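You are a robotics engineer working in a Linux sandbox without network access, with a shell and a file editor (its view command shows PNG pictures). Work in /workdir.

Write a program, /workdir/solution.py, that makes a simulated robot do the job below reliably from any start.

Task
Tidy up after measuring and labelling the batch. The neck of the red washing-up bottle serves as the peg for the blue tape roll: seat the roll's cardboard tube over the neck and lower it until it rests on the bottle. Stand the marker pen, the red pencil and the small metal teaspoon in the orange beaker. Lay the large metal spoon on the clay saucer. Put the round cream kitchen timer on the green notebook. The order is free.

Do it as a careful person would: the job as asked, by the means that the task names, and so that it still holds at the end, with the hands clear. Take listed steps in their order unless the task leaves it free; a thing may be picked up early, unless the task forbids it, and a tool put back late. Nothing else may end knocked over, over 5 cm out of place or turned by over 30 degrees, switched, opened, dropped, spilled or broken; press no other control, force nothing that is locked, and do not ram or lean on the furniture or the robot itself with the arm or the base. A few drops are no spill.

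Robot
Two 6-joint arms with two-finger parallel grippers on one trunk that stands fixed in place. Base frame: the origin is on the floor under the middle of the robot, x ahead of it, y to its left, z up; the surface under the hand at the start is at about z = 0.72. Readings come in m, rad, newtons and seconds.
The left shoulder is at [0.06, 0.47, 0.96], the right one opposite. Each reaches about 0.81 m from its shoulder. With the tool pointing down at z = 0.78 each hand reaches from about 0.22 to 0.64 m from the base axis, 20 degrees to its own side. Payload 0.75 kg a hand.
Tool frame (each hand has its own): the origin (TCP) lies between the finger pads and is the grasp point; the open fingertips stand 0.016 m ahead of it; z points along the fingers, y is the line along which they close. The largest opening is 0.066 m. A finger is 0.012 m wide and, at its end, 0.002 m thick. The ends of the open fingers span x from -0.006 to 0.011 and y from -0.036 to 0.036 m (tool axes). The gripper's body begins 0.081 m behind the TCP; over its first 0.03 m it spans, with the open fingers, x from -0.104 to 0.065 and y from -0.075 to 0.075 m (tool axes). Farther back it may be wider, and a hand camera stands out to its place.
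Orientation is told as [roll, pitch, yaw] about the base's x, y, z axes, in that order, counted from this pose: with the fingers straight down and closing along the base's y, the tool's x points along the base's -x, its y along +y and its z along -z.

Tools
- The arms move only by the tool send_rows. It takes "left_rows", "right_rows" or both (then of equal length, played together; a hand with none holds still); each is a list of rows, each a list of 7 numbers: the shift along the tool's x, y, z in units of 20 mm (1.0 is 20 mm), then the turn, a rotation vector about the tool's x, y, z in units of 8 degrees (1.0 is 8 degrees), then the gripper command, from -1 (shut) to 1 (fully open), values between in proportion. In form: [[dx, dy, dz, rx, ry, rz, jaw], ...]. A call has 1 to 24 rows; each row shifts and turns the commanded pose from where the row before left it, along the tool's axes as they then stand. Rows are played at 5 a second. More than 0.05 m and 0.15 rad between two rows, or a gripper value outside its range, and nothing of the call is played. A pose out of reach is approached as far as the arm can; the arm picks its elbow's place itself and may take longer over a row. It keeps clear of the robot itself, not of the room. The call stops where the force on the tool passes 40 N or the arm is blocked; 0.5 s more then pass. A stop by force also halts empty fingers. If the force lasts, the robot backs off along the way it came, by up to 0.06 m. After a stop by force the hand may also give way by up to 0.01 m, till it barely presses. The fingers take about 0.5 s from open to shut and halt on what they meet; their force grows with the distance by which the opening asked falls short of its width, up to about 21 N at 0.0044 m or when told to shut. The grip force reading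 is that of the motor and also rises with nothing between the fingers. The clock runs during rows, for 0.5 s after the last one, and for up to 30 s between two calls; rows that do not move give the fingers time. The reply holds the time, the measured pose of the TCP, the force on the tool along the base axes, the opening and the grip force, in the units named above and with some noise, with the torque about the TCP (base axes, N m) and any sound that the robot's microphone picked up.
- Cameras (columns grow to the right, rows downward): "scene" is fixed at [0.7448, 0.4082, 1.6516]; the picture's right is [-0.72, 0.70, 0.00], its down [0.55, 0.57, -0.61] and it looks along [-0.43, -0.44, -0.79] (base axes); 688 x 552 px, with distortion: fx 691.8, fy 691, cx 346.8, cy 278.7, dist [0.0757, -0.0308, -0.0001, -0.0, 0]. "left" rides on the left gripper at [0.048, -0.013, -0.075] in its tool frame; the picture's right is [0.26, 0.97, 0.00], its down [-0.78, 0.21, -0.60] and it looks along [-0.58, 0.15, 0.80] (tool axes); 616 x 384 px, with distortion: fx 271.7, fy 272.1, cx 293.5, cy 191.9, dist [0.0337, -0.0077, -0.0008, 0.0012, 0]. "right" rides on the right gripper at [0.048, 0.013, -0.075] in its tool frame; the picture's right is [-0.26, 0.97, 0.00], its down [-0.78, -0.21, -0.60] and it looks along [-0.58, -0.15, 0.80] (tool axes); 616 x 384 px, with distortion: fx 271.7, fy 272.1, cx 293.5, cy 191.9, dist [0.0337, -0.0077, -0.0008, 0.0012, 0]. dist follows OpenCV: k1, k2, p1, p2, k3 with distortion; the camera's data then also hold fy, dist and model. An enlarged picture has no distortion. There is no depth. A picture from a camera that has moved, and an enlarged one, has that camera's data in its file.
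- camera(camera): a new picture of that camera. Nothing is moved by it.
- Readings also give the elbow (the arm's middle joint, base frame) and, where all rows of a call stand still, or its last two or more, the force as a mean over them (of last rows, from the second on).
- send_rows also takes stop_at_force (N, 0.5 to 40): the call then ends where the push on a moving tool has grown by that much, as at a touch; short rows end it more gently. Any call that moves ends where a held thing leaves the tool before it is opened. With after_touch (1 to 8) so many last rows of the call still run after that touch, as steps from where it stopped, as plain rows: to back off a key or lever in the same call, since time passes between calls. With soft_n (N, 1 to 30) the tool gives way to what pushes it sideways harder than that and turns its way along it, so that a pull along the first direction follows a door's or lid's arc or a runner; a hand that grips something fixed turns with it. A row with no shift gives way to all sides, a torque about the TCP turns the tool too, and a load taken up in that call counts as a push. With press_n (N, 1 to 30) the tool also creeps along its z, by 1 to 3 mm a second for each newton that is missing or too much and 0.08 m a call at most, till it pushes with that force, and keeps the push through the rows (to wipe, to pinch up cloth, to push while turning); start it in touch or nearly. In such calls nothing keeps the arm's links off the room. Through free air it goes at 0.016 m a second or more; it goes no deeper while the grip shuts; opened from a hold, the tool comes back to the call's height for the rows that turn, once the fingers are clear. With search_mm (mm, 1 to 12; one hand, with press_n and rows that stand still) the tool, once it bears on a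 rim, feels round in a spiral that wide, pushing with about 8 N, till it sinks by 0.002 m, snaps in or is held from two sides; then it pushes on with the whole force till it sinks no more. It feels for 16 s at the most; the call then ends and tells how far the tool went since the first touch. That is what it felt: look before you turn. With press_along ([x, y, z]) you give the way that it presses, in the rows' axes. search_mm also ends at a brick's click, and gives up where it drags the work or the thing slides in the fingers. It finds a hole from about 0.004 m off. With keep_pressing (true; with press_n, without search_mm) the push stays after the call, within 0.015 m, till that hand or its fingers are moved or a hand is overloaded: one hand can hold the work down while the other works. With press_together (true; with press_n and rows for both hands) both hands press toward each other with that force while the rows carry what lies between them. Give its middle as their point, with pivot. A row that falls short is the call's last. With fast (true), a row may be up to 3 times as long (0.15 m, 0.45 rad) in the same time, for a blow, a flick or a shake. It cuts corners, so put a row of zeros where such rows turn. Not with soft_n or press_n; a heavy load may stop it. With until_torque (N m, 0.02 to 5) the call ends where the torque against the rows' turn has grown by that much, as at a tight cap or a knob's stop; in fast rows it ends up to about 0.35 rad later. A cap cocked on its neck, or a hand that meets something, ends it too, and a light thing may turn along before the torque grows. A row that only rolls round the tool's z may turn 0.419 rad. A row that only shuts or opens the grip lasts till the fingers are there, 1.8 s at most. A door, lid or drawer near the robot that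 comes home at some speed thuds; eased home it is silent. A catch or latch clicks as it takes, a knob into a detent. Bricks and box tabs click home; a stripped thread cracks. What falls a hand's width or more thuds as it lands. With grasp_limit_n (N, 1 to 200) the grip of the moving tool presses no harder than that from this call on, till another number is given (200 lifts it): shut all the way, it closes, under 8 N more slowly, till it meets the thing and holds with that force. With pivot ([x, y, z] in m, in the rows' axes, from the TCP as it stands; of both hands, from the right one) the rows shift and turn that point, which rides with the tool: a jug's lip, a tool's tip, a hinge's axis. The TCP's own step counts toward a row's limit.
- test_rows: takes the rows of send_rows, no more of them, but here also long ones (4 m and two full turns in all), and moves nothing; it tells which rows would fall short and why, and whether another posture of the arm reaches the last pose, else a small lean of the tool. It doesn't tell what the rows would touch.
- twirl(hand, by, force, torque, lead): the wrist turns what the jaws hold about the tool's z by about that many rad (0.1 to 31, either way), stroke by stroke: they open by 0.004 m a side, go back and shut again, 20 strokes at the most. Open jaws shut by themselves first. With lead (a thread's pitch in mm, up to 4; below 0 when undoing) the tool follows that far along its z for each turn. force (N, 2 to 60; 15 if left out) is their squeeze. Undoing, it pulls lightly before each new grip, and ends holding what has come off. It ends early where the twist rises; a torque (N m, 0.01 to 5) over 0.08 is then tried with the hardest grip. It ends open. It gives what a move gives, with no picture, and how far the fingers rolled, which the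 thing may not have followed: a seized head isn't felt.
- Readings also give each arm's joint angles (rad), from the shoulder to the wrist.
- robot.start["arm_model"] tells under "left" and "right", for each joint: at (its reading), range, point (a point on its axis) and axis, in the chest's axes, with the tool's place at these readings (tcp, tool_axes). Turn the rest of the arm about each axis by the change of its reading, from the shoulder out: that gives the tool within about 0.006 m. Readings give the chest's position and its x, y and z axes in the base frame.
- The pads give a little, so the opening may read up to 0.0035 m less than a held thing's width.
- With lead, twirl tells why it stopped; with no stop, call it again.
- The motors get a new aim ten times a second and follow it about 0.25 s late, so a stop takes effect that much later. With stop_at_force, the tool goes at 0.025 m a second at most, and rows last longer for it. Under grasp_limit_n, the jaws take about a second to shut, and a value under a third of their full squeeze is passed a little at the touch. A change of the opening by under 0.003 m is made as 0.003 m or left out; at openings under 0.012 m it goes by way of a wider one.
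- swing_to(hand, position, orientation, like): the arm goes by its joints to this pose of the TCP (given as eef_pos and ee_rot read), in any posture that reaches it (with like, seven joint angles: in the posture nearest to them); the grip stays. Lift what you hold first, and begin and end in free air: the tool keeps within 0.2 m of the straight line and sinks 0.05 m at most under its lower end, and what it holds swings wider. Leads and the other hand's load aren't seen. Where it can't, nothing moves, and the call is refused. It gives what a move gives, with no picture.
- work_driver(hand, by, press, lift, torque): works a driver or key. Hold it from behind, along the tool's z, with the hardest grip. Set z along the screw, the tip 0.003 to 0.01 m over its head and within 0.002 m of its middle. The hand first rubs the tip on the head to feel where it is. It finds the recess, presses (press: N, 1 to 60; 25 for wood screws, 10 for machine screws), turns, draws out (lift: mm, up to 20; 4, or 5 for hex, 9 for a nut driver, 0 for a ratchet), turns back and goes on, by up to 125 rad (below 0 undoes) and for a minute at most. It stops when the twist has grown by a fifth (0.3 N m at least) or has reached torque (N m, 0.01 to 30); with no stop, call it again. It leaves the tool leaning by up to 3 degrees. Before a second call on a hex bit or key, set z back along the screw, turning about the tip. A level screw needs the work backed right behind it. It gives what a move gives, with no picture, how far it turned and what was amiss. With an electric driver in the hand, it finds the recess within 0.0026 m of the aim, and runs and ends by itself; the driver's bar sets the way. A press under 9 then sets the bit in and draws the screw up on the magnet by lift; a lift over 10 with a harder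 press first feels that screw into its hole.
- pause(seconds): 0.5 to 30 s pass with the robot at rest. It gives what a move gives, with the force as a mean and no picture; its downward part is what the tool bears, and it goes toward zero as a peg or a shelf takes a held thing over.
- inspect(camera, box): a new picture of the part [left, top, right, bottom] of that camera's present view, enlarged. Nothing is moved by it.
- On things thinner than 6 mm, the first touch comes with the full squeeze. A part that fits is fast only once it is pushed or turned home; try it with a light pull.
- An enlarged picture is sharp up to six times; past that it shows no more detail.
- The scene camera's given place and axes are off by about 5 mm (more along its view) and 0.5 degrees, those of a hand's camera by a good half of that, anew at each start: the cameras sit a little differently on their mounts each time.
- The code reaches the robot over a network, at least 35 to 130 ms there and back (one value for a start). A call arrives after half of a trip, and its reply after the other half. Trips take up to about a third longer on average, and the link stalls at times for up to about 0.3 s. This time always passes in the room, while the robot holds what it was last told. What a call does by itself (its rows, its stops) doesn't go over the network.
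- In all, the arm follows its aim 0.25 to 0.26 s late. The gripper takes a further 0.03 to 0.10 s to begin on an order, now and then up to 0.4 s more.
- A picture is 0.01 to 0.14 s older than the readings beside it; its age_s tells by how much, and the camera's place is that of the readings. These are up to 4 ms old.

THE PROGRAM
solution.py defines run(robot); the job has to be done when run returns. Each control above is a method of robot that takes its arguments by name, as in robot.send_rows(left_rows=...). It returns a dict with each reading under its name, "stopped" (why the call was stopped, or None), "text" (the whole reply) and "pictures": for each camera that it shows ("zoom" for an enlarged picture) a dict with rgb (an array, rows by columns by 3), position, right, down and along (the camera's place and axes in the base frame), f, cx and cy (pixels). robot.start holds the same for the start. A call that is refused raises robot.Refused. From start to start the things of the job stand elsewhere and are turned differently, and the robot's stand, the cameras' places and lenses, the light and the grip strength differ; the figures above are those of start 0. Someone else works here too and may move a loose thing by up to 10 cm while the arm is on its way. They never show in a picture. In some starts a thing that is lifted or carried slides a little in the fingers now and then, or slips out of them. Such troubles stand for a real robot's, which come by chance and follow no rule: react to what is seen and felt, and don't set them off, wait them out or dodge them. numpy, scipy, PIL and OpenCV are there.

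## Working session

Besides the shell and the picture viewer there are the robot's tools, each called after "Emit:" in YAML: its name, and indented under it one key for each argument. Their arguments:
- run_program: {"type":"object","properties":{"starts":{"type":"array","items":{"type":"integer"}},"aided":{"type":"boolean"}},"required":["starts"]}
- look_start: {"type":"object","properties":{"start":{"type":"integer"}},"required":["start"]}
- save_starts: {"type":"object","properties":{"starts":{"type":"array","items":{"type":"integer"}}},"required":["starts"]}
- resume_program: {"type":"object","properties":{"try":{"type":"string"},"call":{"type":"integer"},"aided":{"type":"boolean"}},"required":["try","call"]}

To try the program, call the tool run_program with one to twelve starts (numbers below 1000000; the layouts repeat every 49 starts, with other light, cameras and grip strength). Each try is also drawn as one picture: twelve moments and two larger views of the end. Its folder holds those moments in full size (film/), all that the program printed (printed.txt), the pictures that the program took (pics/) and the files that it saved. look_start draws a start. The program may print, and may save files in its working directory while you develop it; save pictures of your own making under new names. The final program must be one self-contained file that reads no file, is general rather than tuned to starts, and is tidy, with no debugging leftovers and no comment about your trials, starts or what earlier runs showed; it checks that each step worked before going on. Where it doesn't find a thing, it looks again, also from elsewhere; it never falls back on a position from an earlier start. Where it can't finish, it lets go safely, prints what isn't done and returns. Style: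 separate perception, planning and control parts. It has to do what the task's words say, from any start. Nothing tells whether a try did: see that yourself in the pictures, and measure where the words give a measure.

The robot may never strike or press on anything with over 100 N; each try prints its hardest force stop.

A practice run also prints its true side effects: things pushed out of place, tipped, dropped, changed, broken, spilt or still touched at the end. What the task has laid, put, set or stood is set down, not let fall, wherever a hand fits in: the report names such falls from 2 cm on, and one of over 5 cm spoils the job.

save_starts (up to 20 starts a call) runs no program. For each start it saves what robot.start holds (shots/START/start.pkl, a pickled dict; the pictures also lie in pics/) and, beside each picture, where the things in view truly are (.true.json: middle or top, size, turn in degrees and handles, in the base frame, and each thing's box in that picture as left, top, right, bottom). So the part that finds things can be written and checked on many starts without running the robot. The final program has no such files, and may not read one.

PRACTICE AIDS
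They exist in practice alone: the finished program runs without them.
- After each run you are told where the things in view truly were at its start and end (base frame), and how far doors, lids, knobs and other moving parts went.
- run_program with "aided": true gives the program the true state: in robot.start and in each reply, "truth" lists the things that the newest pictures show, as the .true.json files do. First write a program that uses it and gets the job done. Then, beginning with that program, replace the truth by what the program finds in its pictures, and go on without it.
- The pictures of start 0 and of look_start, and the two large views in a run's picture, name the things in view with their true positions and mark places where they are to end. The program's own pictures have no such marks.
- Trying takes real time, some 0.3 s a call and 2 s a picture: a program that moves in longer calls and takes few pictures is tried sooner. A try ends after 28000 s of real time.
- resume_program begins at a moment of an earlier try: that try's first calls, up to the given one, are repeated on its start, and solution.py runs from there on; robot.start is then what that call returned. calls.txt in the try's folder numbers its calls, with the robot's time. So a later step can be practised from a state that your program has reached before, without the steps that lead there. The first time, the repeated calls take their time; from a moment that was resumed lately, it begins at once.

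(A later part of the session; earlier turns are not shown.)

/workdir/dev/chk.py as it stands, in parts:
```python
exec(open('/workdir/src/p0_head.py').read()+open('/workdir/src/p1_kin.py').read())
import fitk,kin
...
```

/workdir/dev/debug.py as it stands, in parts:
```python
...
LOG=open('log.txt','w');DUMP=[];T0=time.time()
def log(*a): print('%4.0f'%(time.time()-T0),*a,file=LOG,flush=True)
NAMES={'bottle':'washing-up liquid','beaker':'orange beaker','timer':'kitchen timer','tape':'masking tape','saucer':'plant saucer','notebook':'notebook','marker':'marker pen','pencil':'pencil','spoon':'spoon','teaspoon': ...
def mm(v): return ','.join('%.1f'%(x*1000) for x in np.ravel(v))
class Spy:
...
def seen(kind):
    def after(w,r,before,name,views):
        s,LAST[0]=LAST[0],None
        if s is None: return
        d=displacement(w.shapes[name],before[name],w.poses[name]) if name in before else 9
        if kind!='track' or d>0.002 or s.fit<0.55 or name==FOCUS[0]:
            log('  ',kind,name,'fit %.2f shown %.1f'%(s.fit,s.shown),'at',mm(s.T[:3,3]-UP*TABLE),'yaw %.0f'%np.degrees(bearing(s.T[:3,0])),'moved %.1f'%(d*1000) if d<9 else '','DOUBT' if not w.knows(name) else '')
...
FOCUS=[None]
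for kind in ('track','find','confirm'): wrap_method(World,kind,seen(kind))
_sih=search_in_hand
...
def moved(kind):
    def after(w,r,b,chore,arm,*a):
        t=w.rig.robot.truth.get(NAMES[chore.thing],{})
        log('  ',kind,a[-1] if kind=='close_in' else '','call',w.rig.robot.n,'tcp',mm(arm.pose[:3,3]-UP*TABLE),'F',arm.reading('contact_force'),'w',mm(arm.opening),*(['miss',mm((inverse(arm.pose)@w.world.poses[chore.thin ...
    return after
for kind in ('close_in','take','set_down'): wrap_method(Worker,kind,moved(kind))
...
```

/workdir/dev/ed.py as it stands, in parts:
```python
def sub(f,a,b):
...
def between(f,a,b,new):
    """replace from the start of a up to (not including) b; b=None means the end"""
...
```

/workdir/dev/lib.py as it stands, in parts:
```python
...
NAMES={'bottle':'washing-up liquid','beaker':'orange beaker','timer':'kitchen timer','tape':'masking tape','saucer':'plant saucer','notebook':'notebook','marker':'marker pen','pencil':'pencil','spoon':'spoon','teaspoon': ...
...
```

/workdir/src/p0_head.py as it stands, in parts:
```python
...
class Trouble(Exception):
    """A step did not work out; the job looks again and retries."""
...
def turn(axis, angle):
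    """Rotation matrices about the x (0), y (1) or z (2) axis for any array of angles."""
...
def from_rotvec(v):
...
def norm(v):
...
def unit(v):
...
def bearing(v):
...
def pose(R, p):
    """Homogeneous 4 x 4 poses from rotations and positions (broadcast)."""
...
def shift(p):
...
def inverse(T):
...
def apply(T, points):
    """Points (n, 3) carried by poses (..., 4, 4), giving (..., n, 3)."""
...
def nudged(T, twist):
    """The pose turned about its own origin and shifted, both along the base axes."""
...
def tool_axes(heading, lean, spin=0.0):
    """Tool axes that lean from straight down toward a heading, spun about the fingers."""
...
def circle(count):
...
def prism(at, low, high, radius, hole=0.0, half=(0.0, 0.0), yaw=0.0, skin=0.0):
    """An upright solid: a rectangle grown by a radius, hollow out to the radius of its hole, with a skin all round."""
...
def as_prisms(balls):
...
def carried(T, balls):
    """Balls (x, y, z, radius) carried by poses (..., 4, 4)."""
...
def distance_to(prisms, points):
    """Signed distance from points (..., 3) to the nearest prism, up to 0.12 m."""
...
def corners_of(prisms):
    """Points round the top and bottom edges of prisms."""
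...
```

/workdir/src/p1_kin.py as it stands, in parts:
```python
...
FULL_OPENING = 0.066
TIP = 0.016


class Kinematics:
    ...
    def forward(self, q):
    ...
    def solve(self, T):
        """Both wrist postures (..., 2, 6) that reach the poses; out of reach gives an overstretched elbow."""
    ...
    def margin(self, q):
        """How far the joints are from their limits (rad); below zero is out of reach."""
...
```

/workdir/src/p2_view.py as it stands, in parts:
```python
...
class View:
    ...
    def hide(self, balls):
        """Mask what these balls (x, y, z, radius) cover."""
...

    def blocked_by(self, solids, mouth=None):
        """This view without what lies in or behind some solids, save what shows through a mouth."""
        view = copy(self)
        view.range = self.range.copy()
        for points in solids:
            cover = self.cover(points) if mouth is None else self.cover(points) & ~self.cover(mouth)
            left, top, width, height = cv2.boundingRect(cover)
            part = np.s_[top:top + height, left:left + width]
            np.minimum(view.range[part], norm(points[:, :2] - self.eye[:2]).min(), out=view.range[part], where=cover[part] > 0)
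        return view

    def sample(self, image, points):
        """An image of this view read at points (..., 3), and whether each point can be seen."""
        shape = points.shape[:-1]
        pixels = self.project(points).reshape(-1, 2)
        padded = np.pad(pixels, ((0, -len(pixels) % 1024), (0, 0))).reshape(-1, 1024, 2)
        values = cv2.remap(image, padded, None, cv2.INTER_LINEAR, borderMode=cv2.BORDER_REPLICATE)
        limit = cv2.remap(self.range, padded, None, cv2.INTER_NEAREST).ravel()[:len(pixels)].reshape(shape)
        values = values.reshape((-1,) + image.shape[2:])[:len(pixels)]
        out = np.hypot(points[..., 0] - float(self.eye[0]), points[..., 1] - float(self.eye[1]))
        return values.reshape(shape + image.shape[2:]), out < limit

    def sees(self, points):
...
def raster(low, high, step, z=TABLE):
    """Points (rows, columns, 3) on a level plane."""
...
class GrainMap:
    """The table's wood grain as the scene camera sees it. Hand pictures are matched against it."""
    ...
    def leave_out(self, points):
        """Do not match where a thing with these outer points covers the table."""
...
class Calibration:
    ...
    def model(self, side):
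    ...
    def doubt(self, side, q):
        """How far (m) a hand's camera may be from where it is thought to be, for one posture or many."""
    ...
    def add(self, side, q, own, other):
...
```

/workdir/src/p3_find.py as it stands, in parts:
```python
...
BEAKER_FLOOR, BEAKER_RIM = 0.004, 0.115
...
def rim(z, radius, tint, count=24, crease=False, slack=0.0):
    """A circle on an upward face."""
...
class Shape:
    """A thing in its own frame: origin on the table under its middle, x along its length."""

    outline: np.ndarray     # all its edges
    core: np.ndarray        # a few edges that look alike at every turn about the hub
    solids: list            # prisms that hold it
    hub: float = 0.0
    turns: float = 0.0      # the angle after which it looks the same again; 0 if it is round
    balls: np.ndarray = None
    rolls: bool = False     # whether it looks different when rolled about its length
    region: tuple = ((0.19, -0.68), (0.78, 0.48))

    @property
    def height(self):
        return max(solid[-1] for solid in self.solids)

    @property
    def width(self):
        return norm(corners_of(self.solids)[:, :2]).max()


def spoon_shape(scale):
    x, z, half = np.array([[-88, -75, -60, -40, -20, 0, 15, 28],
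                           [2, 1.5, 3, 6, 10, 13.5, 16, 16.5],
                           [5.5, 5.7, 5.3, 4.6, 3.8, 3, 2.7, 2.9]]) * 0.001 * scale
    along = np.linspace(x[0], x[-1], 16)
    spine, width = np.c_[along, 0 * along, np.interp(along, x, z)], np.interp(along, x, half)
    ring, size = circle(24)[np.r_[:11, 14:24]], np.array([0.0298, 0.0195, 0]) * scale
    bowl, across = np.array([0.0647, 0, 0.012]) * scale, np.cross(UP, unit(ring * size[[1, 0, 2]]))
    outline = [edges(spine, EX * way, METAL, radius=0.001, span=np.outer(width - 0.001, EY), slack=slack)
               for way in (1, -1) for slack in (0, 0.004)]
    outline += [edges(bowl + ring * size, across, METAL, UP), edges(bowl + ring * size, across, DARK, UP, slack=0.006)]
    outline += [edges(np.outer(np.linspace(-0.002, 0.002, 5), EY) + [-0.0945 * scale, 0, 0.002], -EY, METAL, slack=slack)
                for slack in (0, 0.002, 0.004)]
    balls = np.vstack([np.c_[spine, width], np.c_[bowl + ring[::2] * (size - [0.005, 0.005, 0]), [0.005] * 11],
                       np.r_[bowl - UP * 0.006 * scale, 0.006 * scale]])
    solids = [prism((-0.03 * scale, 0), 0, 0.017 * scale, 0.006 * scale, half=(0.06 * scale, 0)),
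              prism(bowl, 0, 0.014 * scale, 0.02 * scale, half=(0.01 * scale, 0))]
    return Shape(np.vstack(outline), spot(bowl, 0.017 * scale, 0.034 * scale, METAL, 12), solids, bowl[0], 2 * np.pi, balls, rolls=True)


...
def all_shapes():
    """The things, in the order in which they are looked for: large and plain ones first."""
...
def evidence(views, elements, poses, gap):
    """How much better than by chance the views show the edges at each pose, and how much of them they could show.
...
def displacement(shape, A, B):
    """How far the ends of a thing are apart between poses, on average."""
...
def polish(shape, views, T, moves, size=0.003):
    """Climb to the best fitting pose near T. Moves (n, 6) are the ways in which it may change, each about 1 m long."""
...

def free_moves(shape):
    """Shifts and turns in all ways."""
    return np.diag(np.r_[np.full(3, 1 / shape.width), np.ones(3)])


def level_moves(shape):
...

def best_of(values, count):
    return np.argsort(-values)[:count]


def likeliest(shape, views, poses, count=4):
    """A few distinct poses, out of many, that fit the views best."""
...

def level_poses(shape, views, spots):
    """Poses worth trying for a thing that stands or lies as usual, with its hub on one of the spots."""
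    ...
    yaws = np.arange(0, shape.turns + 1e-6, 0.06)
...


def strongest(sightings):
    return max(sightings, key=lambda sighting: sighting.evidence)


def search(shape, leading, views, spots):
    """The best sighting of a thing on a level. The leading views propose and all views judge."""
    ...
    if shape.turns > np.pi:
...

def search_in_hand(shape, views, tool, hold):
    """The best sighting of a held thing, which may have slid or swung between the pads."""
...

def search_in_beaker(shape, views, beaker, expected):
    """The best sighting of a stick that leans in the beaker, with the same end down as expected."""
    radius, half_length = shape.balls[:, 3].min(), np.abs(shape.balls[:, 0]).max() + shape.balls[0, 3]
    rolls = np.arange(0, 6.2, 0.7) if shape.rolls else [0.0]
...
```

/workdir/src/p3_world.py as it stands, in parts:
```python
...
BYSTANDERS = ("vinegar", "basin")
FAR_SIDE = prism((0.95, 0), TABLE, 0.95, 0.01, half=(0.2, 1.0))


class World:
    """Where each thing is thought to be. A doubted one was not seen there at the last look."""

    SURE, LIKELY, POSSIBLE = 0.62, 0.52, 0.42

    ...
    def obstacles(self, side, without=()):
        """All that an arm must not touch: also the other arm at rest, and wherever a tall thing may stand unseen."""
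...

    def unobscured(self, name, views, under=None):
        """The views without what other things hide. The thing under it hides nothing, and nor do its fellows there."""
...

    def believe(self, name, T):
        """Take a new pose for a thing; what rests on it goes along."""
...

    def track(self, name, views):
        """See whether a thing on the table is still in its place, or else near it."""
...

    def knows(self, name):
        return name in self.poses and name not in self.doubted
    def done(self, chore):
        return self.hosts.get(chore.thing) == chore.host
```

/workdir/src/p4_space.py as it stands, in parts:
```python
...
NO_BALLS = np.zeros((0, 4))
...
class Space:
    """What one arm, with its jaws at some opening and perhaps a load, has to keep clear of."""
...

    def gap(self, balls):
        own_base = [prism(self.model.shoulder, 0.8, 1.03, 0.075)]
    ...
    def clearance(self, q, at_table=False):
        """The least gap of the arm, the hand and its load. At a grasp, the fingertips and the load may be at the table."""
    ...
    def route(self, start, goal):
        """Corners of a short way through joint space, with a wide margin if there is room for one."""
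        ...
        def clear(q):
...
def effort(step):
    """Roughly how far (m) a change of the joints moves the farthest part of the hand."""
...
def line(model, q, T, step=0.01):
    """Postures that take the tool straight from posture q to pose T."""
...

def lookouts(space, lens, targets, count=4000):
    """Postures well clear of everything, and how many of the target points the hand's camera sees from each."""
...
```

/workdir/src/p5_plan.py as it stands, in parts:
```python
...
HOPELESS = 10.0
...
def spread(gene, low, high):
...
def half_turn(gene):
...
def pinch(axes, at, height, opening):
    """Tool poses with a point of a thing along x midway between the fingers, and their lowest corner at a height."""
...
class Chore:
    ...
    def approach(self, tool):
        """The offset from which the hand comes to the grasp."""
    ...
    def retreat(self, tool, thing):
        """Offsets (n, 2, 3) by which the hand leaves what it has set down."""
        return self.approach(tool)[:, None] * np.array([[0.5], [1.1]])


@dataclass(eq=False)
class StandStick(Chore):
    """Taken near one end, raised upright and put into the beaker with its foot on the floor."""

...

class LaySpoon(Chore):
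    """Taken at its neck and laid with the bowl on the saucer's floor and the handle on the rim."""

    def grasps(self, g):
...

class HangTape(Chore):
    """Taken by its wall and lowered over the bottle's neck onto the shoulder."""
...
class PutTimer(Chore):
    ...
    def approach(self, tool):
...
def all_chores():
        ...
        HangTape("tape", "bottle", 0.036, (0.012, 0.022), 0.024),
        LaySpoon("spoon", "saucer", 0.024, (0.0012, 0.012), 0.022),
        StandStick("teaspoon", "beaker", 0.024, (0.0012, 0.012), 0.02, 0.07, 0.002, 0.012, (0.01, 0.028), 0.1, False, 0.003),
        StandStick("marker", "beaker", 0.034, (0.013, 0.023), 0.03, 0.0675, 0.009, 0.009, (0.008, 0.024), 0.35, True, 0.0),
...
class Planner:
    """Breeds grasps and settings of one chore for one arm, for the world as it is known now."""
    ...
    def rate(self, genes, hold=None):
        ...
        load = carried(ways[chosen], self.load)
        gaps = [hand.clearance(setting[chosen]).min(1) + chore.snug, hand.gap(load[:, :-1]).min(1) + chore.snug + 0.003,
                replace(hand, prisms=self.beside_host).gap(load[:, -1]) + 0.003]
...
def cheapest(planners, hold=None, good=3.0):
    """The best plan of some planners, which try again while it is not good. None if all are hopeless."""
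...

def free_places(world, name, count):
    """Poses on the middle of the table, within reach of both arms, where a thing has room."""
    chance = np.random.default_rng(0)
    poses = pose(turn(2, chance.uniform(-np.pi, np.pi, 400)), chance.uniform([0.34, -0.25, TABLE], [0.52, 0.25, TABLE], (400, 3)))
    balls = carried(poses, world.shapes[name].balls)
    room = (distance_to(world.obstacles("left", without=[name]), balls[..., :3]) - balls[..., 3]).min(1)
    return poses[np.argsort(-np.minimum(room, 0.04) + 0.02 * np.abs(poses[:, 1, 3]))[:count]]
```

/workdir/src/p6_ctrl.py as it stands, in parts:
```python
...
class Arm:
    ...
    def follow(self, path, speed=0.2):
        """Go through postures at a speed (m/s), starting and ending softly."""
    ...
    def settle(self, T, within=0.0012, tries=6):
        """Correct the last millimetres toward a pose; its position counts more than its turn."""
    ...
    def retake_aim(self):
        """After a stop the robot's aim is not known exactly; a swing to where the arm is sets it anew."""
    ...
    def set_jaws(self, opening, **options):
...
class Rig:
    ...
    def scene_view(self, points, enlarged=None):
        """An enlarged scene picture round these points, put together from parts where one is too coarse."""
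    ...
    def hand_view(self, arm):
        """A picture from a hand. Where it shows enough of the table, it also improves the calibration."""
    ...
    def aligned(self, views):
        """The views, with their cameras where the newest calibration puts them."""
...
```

```bash
cd /workdir/dev && cat > e1.py <<'EOF'
from ed import *
# ---- perception
between('p3_find.py','def free_moves','def best_of','''def level_moves(shape, T):
    """Shifts over the table and, unless it is round, turns about the vertical, in the axes of a thing at pose T."""
    x, y, z = T[:3, :3]
    return np.array([np.r_[0 * x, x], np.r_[0 * y, y], np.r_[z / shape.width, 0 * z]])[:3 if shape.turns else 2]


''')
between('p3_find.py','def level_poses','def strongest','''def level_poses(shape, views, spots, attitude):
    """Poses worth trying for a thing in a given attitude, with its hub over one of the spots."""
    from_hub = attitude @ shift(-EX * shape.hub)
    spots = spots[best_of(evidence(views, shape.core, shift(spots) @ from_hub, 0.004)[0], 600)]
    return (pose(turn(2, np.arange(0, shape.turns + 1e-6, 0.06)), spots[:, None]) @ from_hub).reshape(-1, 4, 4)


''')
between('p3_find.py','def search(','def search_in_hand','''def search(shape, leading, views, spots, attitude=np.eye(4)):
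    """The best sighting of a thing on a level. The leading views propose and all views judge."""
    starts = likeliest(shape, leading, level_poses(shape, leading, spots, attitude))
    best = strongest(polish(shape, views, T, level_moves(shape, T)) for T in starts)
    if shape.turns > np.pi:
        T = nudged(best.T, np.r_[0, 0, np.pi, 2 * shape.hub * best.T[:2, 0], 0])
        return strongest([best, polish(shape, views, T, level_moves(shape, T))])
    return best


''')
between('p3_find.py','\n\ndef search_in_beaker',None,'')
sub('p3_find.py','''    rolls: bool = False     # whether it looks different when rolled about its length
''','')
sub('p3_find.py',', balls, rolls=True)',', balls)')
between('p3_world.py','    def unobscured','    def believe','''    def unobscured(self, name, views):
        """The views without what other things hide. What a thing rests on or carries hides nothing of it."""
        open_to = {name, self.hosts.get(name)} | {guest for guest, host in self.hosts.items() if host == name} | self.doubted
        solids = [corners_of(self.solids(other)) for other in self.poses if other not in open_to]
        return [view.blocked_by(solids) for view in views]

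''')
between('p2_view.py','    def blocked_by','    def sample','''    def blocked_by(self, solids):
        """This view without what lies in or behind some solids."""
        view = copy(self)
        view.range = self.range.copy()
        for points in solids:
            cover = self.cover(points)
            left, top, width, height = cv2.boundingRect(cover)
            part = np.s_[top:top + height, left:left + width]
            np.minimum(view.range[part], norm(points[:, :2] - self.eye[:2]).min(), out=view.range[part], where=cover[part] > 0)
        return view

''')
between('p3_world.py','    def track','    def knows','''    def forget(self, name):
        self.poses.pop(name, None)
        self.hosts.pop(name, None)
        self.doubted.discard(name)

    def track(self, name, views, exact=False):
        """See whether a thing is still in its place, or else near it. Small changes count only in an exact look."""
        shape, T = self.shapes[name], self.poses[name]
        if evidence(views, shape.outline, T[None], 0.002)[1][0] < 0.25:
            return
        views = self.unobscured(name, views)
        best = polish(shape, views, T, level_moves(shape, T))
        if best.shown < 0.25:
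            return
        if best.fit < self.SURE:
            hub = apply(T, shape.hub * EX[None])[0]
            attitude = pose(turn(2, -bearing(T[:3, 0])) @ T[:3, :3], np.zeros(3))
            other = search(shape, views, views, around(hub, 0.03 if name in self.hosts else 0.13), attitude)
            if other.fit > max(best.fit + (0.08 if exact else 0.14), self.LIKELY):
                best = other
        if best.fit < self.POSSIBLE:
            self.doubted.add(name)
        elif exact or name in self.doubted or displacement(shape, T, best.T) > 0.008:
            self.believe(name, best.T)

    def find(self, name, views, spots=None, least=LIKELY):
        """Search the table for a thing; the first view leads, and if that will not do, all of them."""
        shape, views = self.shapes[name], self.unobscured(name, views)
        if spots is None:
            spots = raster(*shape.region, 0.008 if name in BYSTANDERS else 0.004).reshape(-1, 3)
        best = search(shape, views[:1], views, spots)
        if len(views) > 1 and (best.fit < self.SURE or name in BYSTANDERS):
            best = strongest([best, search(shape, views, views, spots)])
        if best.fit > least:
            self.hosts.pop(name, None)
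            self.believe(name, best.T)

    def glance(self, views, focus, held):
        """Follow what stands or lies on the table through close views, and one thing exactly."""
        for name in self.things:
            if name in self.poses and name != held and (name == focus or name not in self.hosts):
                self.track(name, views, name == focus)

    def survey(self, views, names):
        """Follow what is known and search for the rest. What was put into the beaker must not lie beside it."""
        for name in names:
            if self.hosts.get(name) == "beaker":
                self.find(name, views, around(self.poses["beaker"][:3, 3], 0.2), self.SURE)
                continue
            if name in self.poses:
                self.track(name, views)
            if not self.knows(name):
                self.find(name, views)

''')
sub('p3_world.py','''FAR_SIDE = prism((0.95, 0), TABLE, 0.95, 0.01, half=(0.2, 1.0))
''','''FAR_SIDE = prism((0.95, 0), TABLE, 0.95, 0.01, half=(0.2, 1.0))


def around(point, reach):
    """Spots on the level of a point, round it."""
    return raster(point[:2] - reach, point[:2] + reach, 0.004, point[2]).reshape(-1, 3)
''')
# ---- planning
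between('p4_space.py','def lookouts',None,'''def lookouts(space, lens, targets, seed, count=4000):
    """Postures well clear of everything, and which of the target points the hand's camera sees from each."""
    chance = np.random.default_rng(seed)
    outward = 1 if space.side == "left" else -1
    spots = chance.uniform([0.25, -0.15, 0.82], [0.56, 0.42, 1.02], (count, 3)) * [1, outward, 1]
    heading = bearing(spots - space.model.shoulder) + chance.normal(0, 0.9, count)
    axes = tool_axes(heading, chance.uniform(0, 1.4, count), chance.uniform(-np.pi, np.pi, count))
    q = space.model.solve(pose(axes, spots)).reshape(-1, 6)
    q = q[(space.model.margin(q) > 0.08) & (np.abs(q[:, 2] - 1.7) < 0.75) & (np.abs(q[:, 3]) < 2.0)]
    q = q[space.clearance(q) > 0.055]
    tool = space.model.forward(q)
    eye = (tool @ lens.T)[:, None, :3, 3]
    near = norm(targets[:, :2] - eye[..., :2]) < 1.8 * (eye[..., 2] - TABLE)
    return q, lens.sees(apply(inverse(tool), targets)) & near
''')
sub('p5_plan.py','''        return self.approach(tool)[:, None] * np.array([[0.5], [1.1]])
''','''        return self.approach(tool)[:, None] * np.array([[0.5], [1.1]])

    def resting(self, T):
        """Where the thing comes to rest, in the host's frame, when it is let go at pose T."""
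        return T
''')
between('p5_plan.py','\n\nclass LaySpoon','class HangTape','''
    def resting(self, T):
        upward = T[:3, 0] * np.sign(T[2, 0])
        foot = apply(T, self.radius * UP[None])[0] - upward * self.half_length
        toward = unit(upward * [1, 1, 0])
        to_rim = np.sqrt(max((foot @ toward) ** 2 + (0.0415 - self.radius) ** 2 - norm(foot[:2]) ** 2, 0)) - foot @ toward
        tipping = from_rotvec(np.cross(upward, unit(toward * to_rim + UP * (BEAKER_RIM - BEAKER_FLOOR))))
        return pose(tipping, np.r_[foot[:2], BEAKER_FLOOR]) @ shift(-foot) @ T


class LaySpoon(Chore):
    """Taken by the edges of its handle and laid with the bowl on the saucer's floor and the handle on the rim."""

    dive = 0.002

    def grasps(self, g):
        lean, roll = spread(g[:, 0], -0.75, 0.75), spread(g[:, 1], -0.55, 0.55)
        along = spread(g[:, 2], -0.055, -0.035)
        at = np.c_[along, 0 * along, 0.012 + 0.15 * along]
        axes = turn(0, roll) @ tool_axes(0.0, lean, half_turn(g[:, 4]))
        return pinch(axes, at, 0.0, self.opening), 2.5 * (roll / 0.55) ** 2 + 0.6 * (lean / 0.75) ** 2 + 0.5 * (g[:, 2] - 0.7) ** 2

    def settings(self, g, hold):
        roll = spread(g[:, 1], -1.3, 1.3)
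        bowl = pose(turn(1, 0.15) @ turn(0, roll), np.outer(0.007 * np.sin(roll) ** 2, UP) + [0.025, 0, 0.019])
        lying = bowl @ shift([-0.065, 0, -0.012])
        return pose(turn(2, 2 * np.pi * g[:, :1]), np.outer([0.06, 0.03, 0], UP)) @ lying[:, None], 1.5 * roll ** 2

    def resting(self, T):
        return pose(turn(2, bearing(T[:3, 0])) @ turn(1, 0.15), T[:3, 3])


''')
sub('p5_plan.py','LaySpoon("spoon", "saucer", 0.024, (0.0012, 0.012), 0.022)','LaySpoon("spoon", "saucer", 0.024, (EMPTY, 0.013), 0.022)')
sub('p5_plan.py','"beaker", 0.024, (0.0012, 0.012)','"beaker", 0.024, (EMPTY, 0.012)')
sub('p1_kin.py','TIP = 0.016\n','EMPTY = 0.0005      # jaws that shut further than this hold nothing\nTIP = 0.016\n')
sub('p5_plan.py','gaps = [hand.clearance(setting[chosen]).min(1) + chore.snug,','gaps = [hand.clearance(setting[chosen], at_table=self.goal is not None).min(1) + chore.snug,')
between('p5_plan.py','def free_places',None,'''def free_places(world, name, count):
    """Poses on the middle of the table, within reach of both arms, where a thing has room."""
    chance = np.random.default_rng(0)
    poses = pose(turn(2, chance.uniform(-np.pi, np.pi, 400)), chance.uniform([0.3, -0.25, TABLE], [0.52, 0.25, TABLE], (400, 3)))
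    balls = carried(poses, world.shapes[name].balls)
    room = (distance_to(world.obstacles("left", without=[name]), balls[..., :3]) - balls[..., 3]).min(1)
    return poses[np.argsort(-np.minimum(room, 0.04) + 0.02 * np.abs(poses[:, 1, 3]))[:count]]


def next_move(world, chore, arms):
    """A plan that brings a thing to its host, or else to a place on the table from where one does, and that place."""
    plan = cheapest([Planner(world, chore, arm) for arm in arms])
    if plan:
        return plan, None
    for place in free_places(world, chore.thing, 10):
        later = copy(world)
        later.poses = {**world.poses, chore.thing: place}
        plan = cheapest([Planner(world, chore, arm, place) for arm in arms])
        if plan and cheapest([Planner(later, chore, arm) for arm in arms]):
            return plan, place
    raise Trouble(f"no arm has a way to move the {chore.thing}")


def rolled_flat(shape, hold):
    """The hold of a flat handle that has rolled over between the pads, which now lie on its faces."""
    pads = inverse(hold)[:3, 3]
    pivot = shape.balls[norm(shape.balls[:, :3] - pads).argmin(), :3]
    angle = np.arctan(-hold[1, 1] / (hold[1, 2] + 1e-9))
    return hold @ pose(turn(0, angle), pivot) @ shift(-pivot)
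''')
EOF
python e1.py
cat > ../src/p7_job.py <<'EOF'


# ======================================================================================
# The job
# ======================================================================================

PARK = np.array([0, -0.9, 2.2, 0, 1.6, 0])


class Worker:
    """Looks, plans and moves, one chore and one arm at a time, and checks each step."""

    ATTEMPTS = 5

    def __init__(self, robot):
        self.rig, self.world, self.chores = Rig(robot), World(), all_chores()
        self.arms = list(self.rig.arms.values())
        self.held, self.hold, self.taken_from = None, None, None
        self.tours = 0

    # ---------------------------------------------------------------- moving

    def space(self, arm, extra=()):
        load = carried(self.hold, self.world.shapes[self.held].balls) if self.held else NO_BALLS
        return Space(arm.side, arm.model, self.world.obstacles(arm.side, [self.held]) + list(extra), arm.opening, load)

    def go(self, arm, q, extra=()):
        arm.follow(self.space(arm, extra).route(arm.q, q), 0.2 if self.held else 0.3)

    def slide(self, arm, poses, speed):
        """Take the tool straight from pose to pose."""
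        path = [arm.q]
        for T in poses:
            path += list(line(arm.model, path[-1], T))
        arm.follow(path[1:], speed)

    def rise(self, arm, height):
        self.slide(arm, [shift(UP * height) @ arm.pose], 0.08)

    def park(self, arm):
        if effort(arm.q - PARK) > 0.05:
            other = next(each for each in self.arms if each is not arm)
            self.go(arm, PARK, as_prisms(other.balls()[::2]))
        if arm.adrift:
            arm.retake_aim()
        if arm.jaw < 1 and not self.held:
            arm.set_jaws(FULL_OPENING)

    # ---------------------------------------------------------------- looking

    def table_view(self):
        area = raster((0.17, -0.62), (0.78, 0.45), 0.02).reshape(-1, 3)
        return self.rig.scene_view(np.vstack([area, area[area[:, 0] > 0.45] + UP * 0.22]), 3)

    def tour(self, arm, targets, count, calibrating):
        """Hand pictures that show the targets from close by or, while calibrating, teach most about the arm."""
        self.tours += 1
        postures, seen = lookouts(self.space(arm), self.rig.lenses[arm.side], targets, self.tours)
        views, fresh = [], np.ones(len(targets))
        for k in range(count):
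            if not seen.any():
                break
            worth = np.log(np.minimum(seen @ fresh, 200) + 1) * (1.2 if k < 3 else 0.7) - 0.25 * effort(postures - arm.q)
            if calibrating:
                worth += np.log(self.rig.calibration.doubt(arm.side, postures))
            else:
                worth -= 12 * arm.model.forward(postures)[:, 2, 3]
                fresh[seen[worth.argmax()]] *= 0.2
            q = postures[worth.argmax()]
            apart = effort(postures - q) > 0.12
            postures, seen = postures[apart], seen[apart]
            try:
                self.go(arm, q)
                views.append(self.rig.hand_view(arm))
            except Trouble as trouble:
                print(trouble)
        self.park(arm)
        return views

    def explore(self):
        """Find everything, and learn where the hands truly are."""
        rig, world = self.rig, self.world
        for arm in self.arms:
            self.park(arm)
        view = self.table_view()
        world.survey([view], world.things)
        rig.grain = GrainMap(view)
        for name in world.poses:
            rig.grain.leave_out(corners_of(world.solids(name)))
        grain = rig.grain.points[::25, ::25][rig.grain.seen[::25, ::25]]
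        views = [view for arm in self.arms for view in self.tour(arm, grain, 8, calibrating=True)]
        world.poses.clear()
        world.survey(rig.aligned([self.table_view()] + views), world.shapes)
        self.seek(world.shapes)
        world.unexplored.clear()

    def seek(self, names):
        """Sweep the table with the hands' cameras for those of these things whose place is not known."""
        missing = [name for name in names if not self.world.knows(name)]
        if missing:
            table = raster((0.2, -0.6), (0.7, 0.42), 0.03).reshape(-1, 3)
            views = [view for arm in self.arms for view in self.tour(arm, table, 6, calibrating=False)]
            self.world.survey(self.rig.aligned([self.table_view()] + views), missing)

    def close_views(self, arm, name):
        centre = self.world.poses[name][:3, 3]
        points = np.vstack([centre + circle(12) * 0.15, corners_of(self.world.solids(name)), arm.pose[:3, 3]])
        return self.rig.aligned([self.rig.hand_view(arm), self.rig.scene_view(points)])

    def has_moved(self, arm, name, by, with_hold=False):
        """Look closely at a thing, and if asked at how the hand holds its load. Where it is missed, look once more."""
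        world, before = self.world, self.world.poses[name]
        for _ in range(2):
            views = self.close_views(arm, name)
            if with_hold:
                sighting = search_in_hand(world.shapes[self.held], views, arm.pose, self.hold)
                if sighting.fit > world.POSSIBLE:
                    self.hold = inverse(arm.pose) @ sighting.T
            if self.held:
                world.poses[self.held] = arm.pose @ self.hold
            world.glance(views, name, self.held)
            if world.knows(name):
                return name != self.held and displacement(world.shapes[name], before, world.poses[name]) > by
        raise Trouble(f"the {name} is not where it was")

    # ---------------------------------------------------------------- taking and setting down

    def replan(self, chore, arm, plan, goal):
        """The plan as it fits the newest look, or a new one if it has become much worse."""
        planner = Planner(self.world, chore, arm, goal)
        kept = planner.plan(plan.genes, self.hold)
        if kept.cost < min(plan.cost + 2, HOPELESS):
            return replace(kept, cost=plan.cost)
        plan = cheapest([planner], self.hold)
        if plan is None:
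            raise Trouble(f"the {arm.side} arm has no way to move the {chore.thing}")
        return plan

    def take(self, chore, arm, plan, goal):
        world = self.world
        for _ in range(6):
            self.go(arm, plan.taking[0])
            moved = self.has_moved(arm, chore.thing, 0.006)
            plan = self.replan(chore, arm, plan, goal)
            if moved or effort(plan.taking[0] - arm.q) > 0.04:
                continue
            hover = arm.model.forward(plan.taking[0])
            arm.set_jaws(chore.opening)
            self.close_in(chore, arm, plan, 0.028)
            if not self.has_moved(arm, chore.thing, 0.004):
                break
            self.slide(arm, [hover], 0.1)
            arm.set_jaws(FULL_OPENING)
            plan = self.replan(chore, arm, plan, goal)
        else:
            raise Trouble(f"the {chore.thing} does not stay in place")
        self.close_in(chore, arm, plan, 0.008)
        self.close_in(chore, arm, plan, -chore.dive)
        arm.set_jaws(0)
        if not chore.widths[0] < arm.opening < chore.widths[1]:
            arm.set_jaws(chore.opening)
            raise Trouble(f"the grasp has missed the {chore.thing}")
        self.taken_from = world.poses[chore.thing]
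        hold = inverse(arm.pose) @ self.taken_from
        self.held, self.hold = chore.thing, pose(plan.hold[:3, :3], np.where(EY, plan.hold[:3, 3], hold[:3, 3]))
        world.hosts.pop(chore.thing, None)
        self.rise(arm, 0.05)
        self.check_grip(arm)
        return plan

    def close_in(self, chore, arm, plan, short):
        """Bring the tool to its grasp, but for a distance short of it."""
        grasp = self.world.poses[chore.thing] @ inverse(plan.hold)
        T = shift(unit(chore.approach(grasp)) * short) @ grasp
        self.slide(arm, [T], 0.06)
        if short >= 0:
            arm.settle(T)

    def check_grip(self, arm):
        """The jaws tell whether the load is still there, and whether a flat handle has rolled over in them."""
        if arm.opening < EMPTY:
            raise Trouble(f"the {self.held} has slipped out of the grip")
        if arm.opening < 0.0035:
            self.hold = rolled_flat(self.world.shapes[self.held], self.hold)

    def set_down(self, chore, arm, plan, goal):
        world, watched = self.world, chore.host if goal is None else chore.thing
        for _ in range(6):
            plan = self.replan(chore, arm, plan, goal)
            self.go(arm, plan.setting[0])
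            self.check_grip(arm)
            world.poses[self.held] = arm.pose @ self.hold
            moved = self.has_moved(arm, watched, 0.006, with_hold=True)
            plan = self.replan(chore, arm, plan, goal)
            if moved or effort(plan.setting[0] - arm.q) > 0.04:
                continue
            way = arm.model.forward(plan.setting[:-3])
            self.slide(arm, way[:1], 0.06)
            arm.settle(way[0], 0.002)
            self.slide(arm, way[1:], 0.08)
            arm.settle(way[-1], 0.002, 3)
            self.check_grip(arm)
            if not self.has_moved(arm, watched, 0.008):
                break
            self.slide(arm, way[::-1], 0.08)
        else:
            raise Trouble(f"the {watched} does not stay in place")
        final, *retreat = arm.model.forward(Planner(world, chore, arm, goal).plan(plan.genes, self.hold).setting[-3:])
        self.slide(arm, [final], 0.04)
        arm.settle(final, 0.0015, 2)
        self.check_grip(arm)
        if goal is None:
            host = world.poses[chore.host]
            world.poses[chore.thing] = host @ chore.resting(inverse(host) @ arm.pose @ self.hold)
            world.hosts[chore.thing] = chore.host
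        else:
            world.poses[chore.thing] = pose((arm.pose @ self.hold)[:3, :3] if chore.round else goal[:3, :3], goal[:3, 3])
        self.held = self.hold = None
        arm.set_jaws(chore.loosened)
        self.slide(arm, retreat, 0.06)

    def back_off(self, arm):
        """Straight up, till the load is above whatever it is in or on."""
        height = 0.04
        if self.held:
            space, balls = self.space(arm), carried(arm.pose @ self.hold, self.world.shapes[self.held].balls)
            heights = np.arange(0.02, 0.16, 0.01)
            beside = np.vstack([np.zeros(3), circle(8) * 0.02])
            gaps = space.gap(carried(shift(beside + heights[:, None, None] * UP), balls)).min(1)
            height = heights[np.argmax(gaps > 0.005)]
        self.slide(arm, [shift(UP * height) @ arm.pose], 0.06)

    def recover(self, chore, arm):
        """What is still in the grip goes to its host by another way, or else back onto the table."""
        goals = [None, None, self.taken_from, *free_places(self.world, chore.thing, 6)]
        while self.held and arm.opening > EMPTY and goals:
            goal = goals.pop(0)
            try:
                self.back_off(arm)
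                plan = cheapest([Planner(self.world, chore, arm, goal)], self.hold)
                if plan and (goal is not None or self.world.knows(chore.host)):
                    return self.set_down(chore, arm, plan, goal)
            except Trouble as trouble:
                print(trouble)
        if self.held:
            self.world.forget(self.held)
            self.held = self.hold = None
        if arm.opening < chore.loosened:
            arm.set_jaws(chore.loosened)
        self.back_off(arm)

    # ---------------------------------------------------------------- the whole

    def carry_out(self, chore):
        self.seek([chore.host, chore.thing])
        for name in (chore.host, chore.thing):
            if not self.world.knows(name):
                raise Trouble(f"the {name} is not to be seen")
        plan, goal = next_move(self.world, chore, self.arms)
        arm = self.rig.arms[plan.side]
        try:
            self.set_down(chore, arm, self.take(chore, arm, plan, goal), goal)
        except Trouble as trouble:
            print(trouble)
            self.recover(chore, arm)

    def work(self):
        self.explore()
        for chore in self.chores * self.ATTEMPTS:
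            if not self.world.done(chore):
                try:
                    self.carry_out(chore)
                except Trouble as trouble:
                    print(trouble)
                for arm in self.arms:
                    self.park(arm)
                self.world.survey([self.table_view()], self.world.things)


def run(robot):
    worker = Worker(robot)
    worker.work()
    for chore in worker.chores:
        if not worker.world.done(chore):
            print(f"not done: the {chore.thing} is not on the {chore.host}")
EOF
python - <<'EOF'
from ed import *
sub('p3_world.py','return self.hosts.get(chore.thing) == chore.host','return self.hosts.get(chore.thing) == chore.host and self.knows(chore.thing)')
d='/workdir/dev/debug.py'
sub(d,"for kind in ('track','find','confirm')","for kind in ('track','find')")
sub(d,"def after(w,r,before,name,views):","def after(w,r,before,name,views,*more):")
sub(d,"if kind!='track' or d>0.002 or s.fit<0.55 or name==FOCUS[0]:","if (kind=='find' and (name not in w.hosts or s.fit>0.5)) or d>0.002 and kind=='track' or not w.knows(name) or (kind=='track' and (more==(True,) or name==FOCUS[0])):")
sub(d,"def log(*a):","_print=print\ndef print(*a,**k):\n    _print(*a,**k)\n    if not k: log('PRINT',*a)\ndef log(*a):")
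sub(d,"*(['miss',mm((inverse(arm.pose)@w.world.poses[chore.thing]@inverse(a[0].hold))[:3,3])] if kind=='close_in' else [t.get('centre'),t.get('tilt')]))","*(['miss',mm((inverse(arm.pose)@w.world.poses[chore.thing]@inverse(a[0].hold))[:3,3])] if kind=='close_in' else [t.get('centre'),t.get('tilt')]))")
sub(d,"        t=w.rig.robot.truth.get(NAMES[chore.thing],{})\n","        t=w.rig.robot.truth.get(NAMES[chore.thing],{})\n        if kind=='close_in' and a[-1]>0: return\n")
EOF
cd .. && ./build.sh dev/debug.py && cd dev && python - <<'EOF'
from lib import *
SH=all_shapes()
c=all_chores()[2]
g=np.array([[0.5,0.75,0.7,0.2,0.2]]);G,_=c.grasps(g);h=inverse(G[0]);print(h);h2=rolled_flat(SH['spoon'],h);print(h2);print(G[0]@h2);print(rolled_flat(SH['spoon'],h2))
EOF
```

```text
1979 solution.py
[[-1.     0.     0.    -0.038]
 [ 0.     0.962  0.272 -0.002]
 [ 0.     0.272 -0.962  0.02 ]
 [ 0.     0.     0.     1.   ]]
[[-1.     0.     0.    -0.038]
 [ 0.     0.     1.    -0.007]
 [ 0.     1.    -0.     0.013]
 [ 0.     0.     0.     1.   ]]
[[ 1.     0.     0.     0.   ]
 [ 0.     0.272  0.962 -0.007]
 [ 0.    -0.962  0.272  0.005]
 [ 0.     0.     0.     1.   ]]
[[-1.     0.     0.    -0.038]
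 [ 0.     0.     1.    -0.007]
 [ 0.     1.     0.     0.013]
 [ 0.     0.     0.     1.   ]]
```

Emit:
run_program:
  starts: [2,3,5]
  aided: true

```text
start 2: the program ran to its end; ended at 946 s after 483 calls; force stops 0; side effects: none; picture: runs/013_start2/film.png
truly, at the start (base frame, m): kitchen timer middle [0.453, -0.201, 0.737], turned -83.0 degrees; notebook middle [0.283, -0.271, 0.726], turned -84.0 degrees; spoon middle [0.212, 0.207, 0.729], turned 71.0 degrees; plant saucer middle [0.423, 0.303, 0.734], turned -5.0 degrees; marker pen middle [0.33, 0.01, 0.729], turned 0.0 degrees; orange beaker middle [0.5, -0.07, 0.778], turned -90.0 degrees; pencil middle [0.318, -0.03, 0.724], turned -178.0 degrees; teaspoon middle [0.358, -0.097, 0.727], turned -154.0 degrees; masking tape middle [0.358, 0.12, 0.732], turned -116.0 degrees; washing-up liquid middle [0.573, 0.044, 0.832], turned 133.0 degrees; dial middle [0.453, -0.201, 0.768], turned to 0.0 degrees (shut 0.0, open 355.0); white bottle cap middle [0.681, -0.257, 1.099], turned -46.0 degrees
truly, at the end (base frame, m): kitchen timer middle [0.296, -0.274, 0.75], turned -25.0 degrees; notebook middle [0.283, -0.271, 0.726], turned -84.0 degrees; spoon middle [0.212, 0.207, 0.729], turned 71.0 degrees; plant saucer middle [0.423, 0.303, 0.734], turned -5.0 degrees; marker pen middle [0.507, -0.082, 0.788], turned 62.0 degrees; orange beaker middle [0.5, -0.067, 0.778], turned -88.0 degrees; pencil middle [0.489, -0.08, 0.799], turned -103.0 degrees; teaspoon middle [0.504, -0.06, 0.786], turned -123.0 degrees; masking tape middle [0.571, 0.043, 0.861], turned -156.0 degrees; washing-up liquid middle [0.573, 0.044, 0.832], turned 133.0 degrees; dial middle [0.296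, -0.274, 0.781], turned to 0.0 degrees (shut 0.0, open 355.0)
truly, parts that move: dial turns from 0 (shut) to 355 (open) degrees: 0 at the start, 0 to 0 on the way, 0 at the end
no arm has a way to move the spoon
the right arm was stopped: stopped in row 5 (right hand): the held thing left the tool; the commanded pose is now the measured one
no arm has a way to move the spoon
no arm has a way to move the teaspoon
the pencil is not where it was
no arm has a way to move the spoon
no arm has a way to move the teaspoon
the pencil is not to be seen
no arm has a way to move the spoon
no arm has a way to move the teaspoon
the pencil is not where it was
no arm has a way to move the spoon
no arm has a way to move the teaspoon
the pencil is not to be seen
not done: the spoon is not on the saucer
not done: the teaspoon is not on the beaker
not done: the pencil is not on the beaker

start 3: the program crashed; ended at 744 s after 441 calls; force stops 0; side effects: none; picture: runs/013_start3/film.png
truly, at the start (base frame, m): kitchen timer middle [0.512, -0.241, 0.737], turned -168.0 degrees; notebook middle [0.342, -0.315, 0.726], turned 95.0 degrees; spoon middle [0.248, 0.056, 0.729], turned 88.0 degrees; plant saucer middle [0.42, 0.24, 0.734], turned -90.0 degrees; marker pen middle [0.357, 0.002, 0.729], turned 6.0 degrees; orange beaker middle [0.618, -0.088, 0.778], turned 99.0 degrees; pencil middle [0.34, -0.092, 0.724], turned -15.0 degrees; teaspoon middle [0.38, -0.2, 0.727], turned 0.0 degrees; masking tape middle [0.37, 0.1, 0.732], turned -90.0 degrees; washing-up liquid middle [0.566, 0.087, 0.832], turned -141.0 degrees; dial middle [0.512, -0.241, 0.768], turned to 0.0 degrees (shut 0.0, open 355.0); white bottle cap middle [0.731, -0.307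, 1.099], turned -46.0 degrees; big vinegar bottle middle [0.731, -0.307, 0.913], turned -46.0 degrees
truly, at the end (base frame, m): kitchen timer middle [0.345, -0.311, 0.75], turned -105.0 degrees; notebook middle [0.342, -0.315, 0.726], turned 95.0 degrees; spoon middle [0.412, 0.193, 0.746], turned 75.0 degrees; plant saucer middle [0.42, 0.24, 0.734], turned -90.0 degrees; marker pen middle [0.633, -0.068, 0.791], turned 177.0 degrees; orange beaker middle [0.619, -0.088, 0.778], turned 99.0 degrees; pencil middle [0.636, -0.096, 0.8], turned 14.0 degrees; teaspoon middle [0.635, -0.09, 0.789], turned -159.0 degrees; masking tape middle [0.565, 0.086, 0.86], turned -115.0 degrees; washing-up liquid middle [0.566, 0.087, 0.832], turned -141.0 degrees; dial middle [0.345, -0.311, 0.781], turned to 0.0 degrees (shut 0.0, open 355.0); pestle middle [0.814, 0.213, 0.814], turned -44.0 degrees
truly, parts that move: dial turns from 0 (shut) to 355 (open) degrees: 0 at the start, 0 to 0 on the way, 0 at the end
the bottle is not to be seen
the teaspoon is not where it was
the bottle is not to be seen
the teaspoon is not where it was
Traceback (most recent call last):
  File "solution.py", line 1977, in run
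    try: _run(Spy(robot))
         ~~~~^^^^^^^^^^^^
  File "solution.py", line 1896, in run
    worker.work()
    ~~~~~~~~~~~^^
  File "solution.py", line 1886, in work
    self.carry_out(chore)
    ~~~~~~~~~~~~~~^^^^^^^
  File "solution.py", line 1869, in carry_out
    self.seek([chore.host, chore.thing])
    ~~~~~~~~~^^^^^^^^^^^^^^^^^^^^^^^^^^^
  File "solution.py", line 1716, in seek
    views = [view for arm in self.arms for view in self.tour(arm, table, 6, calibrating=False)]
                                                   ~~~~~~~~~^^^^^^^^^^^^^^^^^^^^^^^^^^^^^^^^^^
  File "solution.py", line 1687, in tour
    self.go(arm, q)
    ~~~~~~~^^^^^^^^
  File "solution.py", line 1642, in go
    arm.follow(self.space(arm, extra).route(arm.q, q), 0.2 if self.held else 0.3)
    ~~~~~~~~~~^^^^^^^^^^^^^^^^^^^^^^^^^^^^^^^^^^^^^^^^^^^^^^^^^^^^^^^^^^^^^^^^^^^
  File "solution.py", line 1528, in follow
    self.play(np.array(aims[1:]))
    ~~~~~~~~~^^^^^^^^^^^^^^^^^^^^
  File "solution.py", line 1496, in play
    self.rig.call("send_rows", **{f"{self.side}_rows": self.rows(part).tolist()}, **options)
    ~~~~~~~~~~~~~^^^^^^^^^^^^^^^^^^^^^^^^^^^^^^^^^^^^^^^^^^^^^^^^^^^^^^^^^^^^^^^^^^^^^^^^^^^
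  File "solution.py", line 1577, in call
    self.reply = getattr(self.robot, name)(**arguments)
                 ~~~~~~~~~~~~~~~~~~~~~~~~~^^^^^^^^^^^^^
  File "solution.py", line 1916, in f
    out=getattr(s.r,name)(**k);s.n+=1
Refused: row 12 steps farther than a row can; nothing moved

start 5: the program ran to its end; ended at 644 s after 354 calls; force stops 0; side effects: none; picture: runs/013_start5/film.png
truly, at the start (base frame, m): kitchen timer middle [0.511, -0.165, 0.737], turned 36.0 degrees; notebook middle [0.358, -0.365, 0.726], turned -13.0 degrees; spoon middle [0.256, 0.264, 0.729], turned 101.0 degrees; plant saucer middle [0.401, 0.363, 0.734], turned 95.0 degrees; marker pen middle [0.426, 0.024, 0.729], turned -179.0 degrees; orange beaker middle [0.578, -0.016, 0.778], turned -177.0 degrees; pencil middle [0.261, -0.035, 0.724], turned -98.0 degrees; teaspoon middle [0.339, -0.096, 0.727], turned -94.0 degrees; masking tape middle [0.389, 0.153, 0.732], turned -159.0 degrees; washing-up liquid middle [0.666, 0.095, 0.832], turned -50.0 degrees; dial middle [0.511, -0.165, 0.768], turned to 0.0 degrees (shut 0.0, open 355.0)
truly, at the end (base frame, m): kitchen timer middle [0.363, -0.361, 0.75], turned -40.0 degrees; notebook middle [0.358, -0.365, 0.726], turned -13.0 degrees; spoon middle [0.389, 0.326, 0.746], turned 72.0 degrees; plant saucer middle [0.401, 0.363, 0.734], turned 95.0 degrees; marker pen middle [0.586, -0.01, 0.788], turned 53.0 degrees; orange beaker middle [0.58, -0.016, 0.778], turned -176.0 degrees; pencil middle [0.577, 0.002, 0.799], turned -125.0 degrees; teaspoon middle [0.596, -0.034, 0.792], turned 135.0 degrees; masking tape middle [0.672, 0.1, 0.857], turned -106.0 degrees; washing-up liquid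 middle [0.666, 0.095, 0.832], turned -50.0 degrees; dial middle [0.363, -0.361, 0.781], turned to 0.0 degrees (shut 0.0, open 355.0)
truly, parts that move: dial turns from 0 (shut) to 355 (open) degrees: 0 at the start, 0 to 0 on the way, 0 at the end
the left arm has no way to move the tape
no arm has a way to move the teaspoon
no arm has a way to move the teaspoon
no arm has a way to move the teaspoon
no arm has a way to move the teaspoon
not done: the teaspoon is not on the beaker
```

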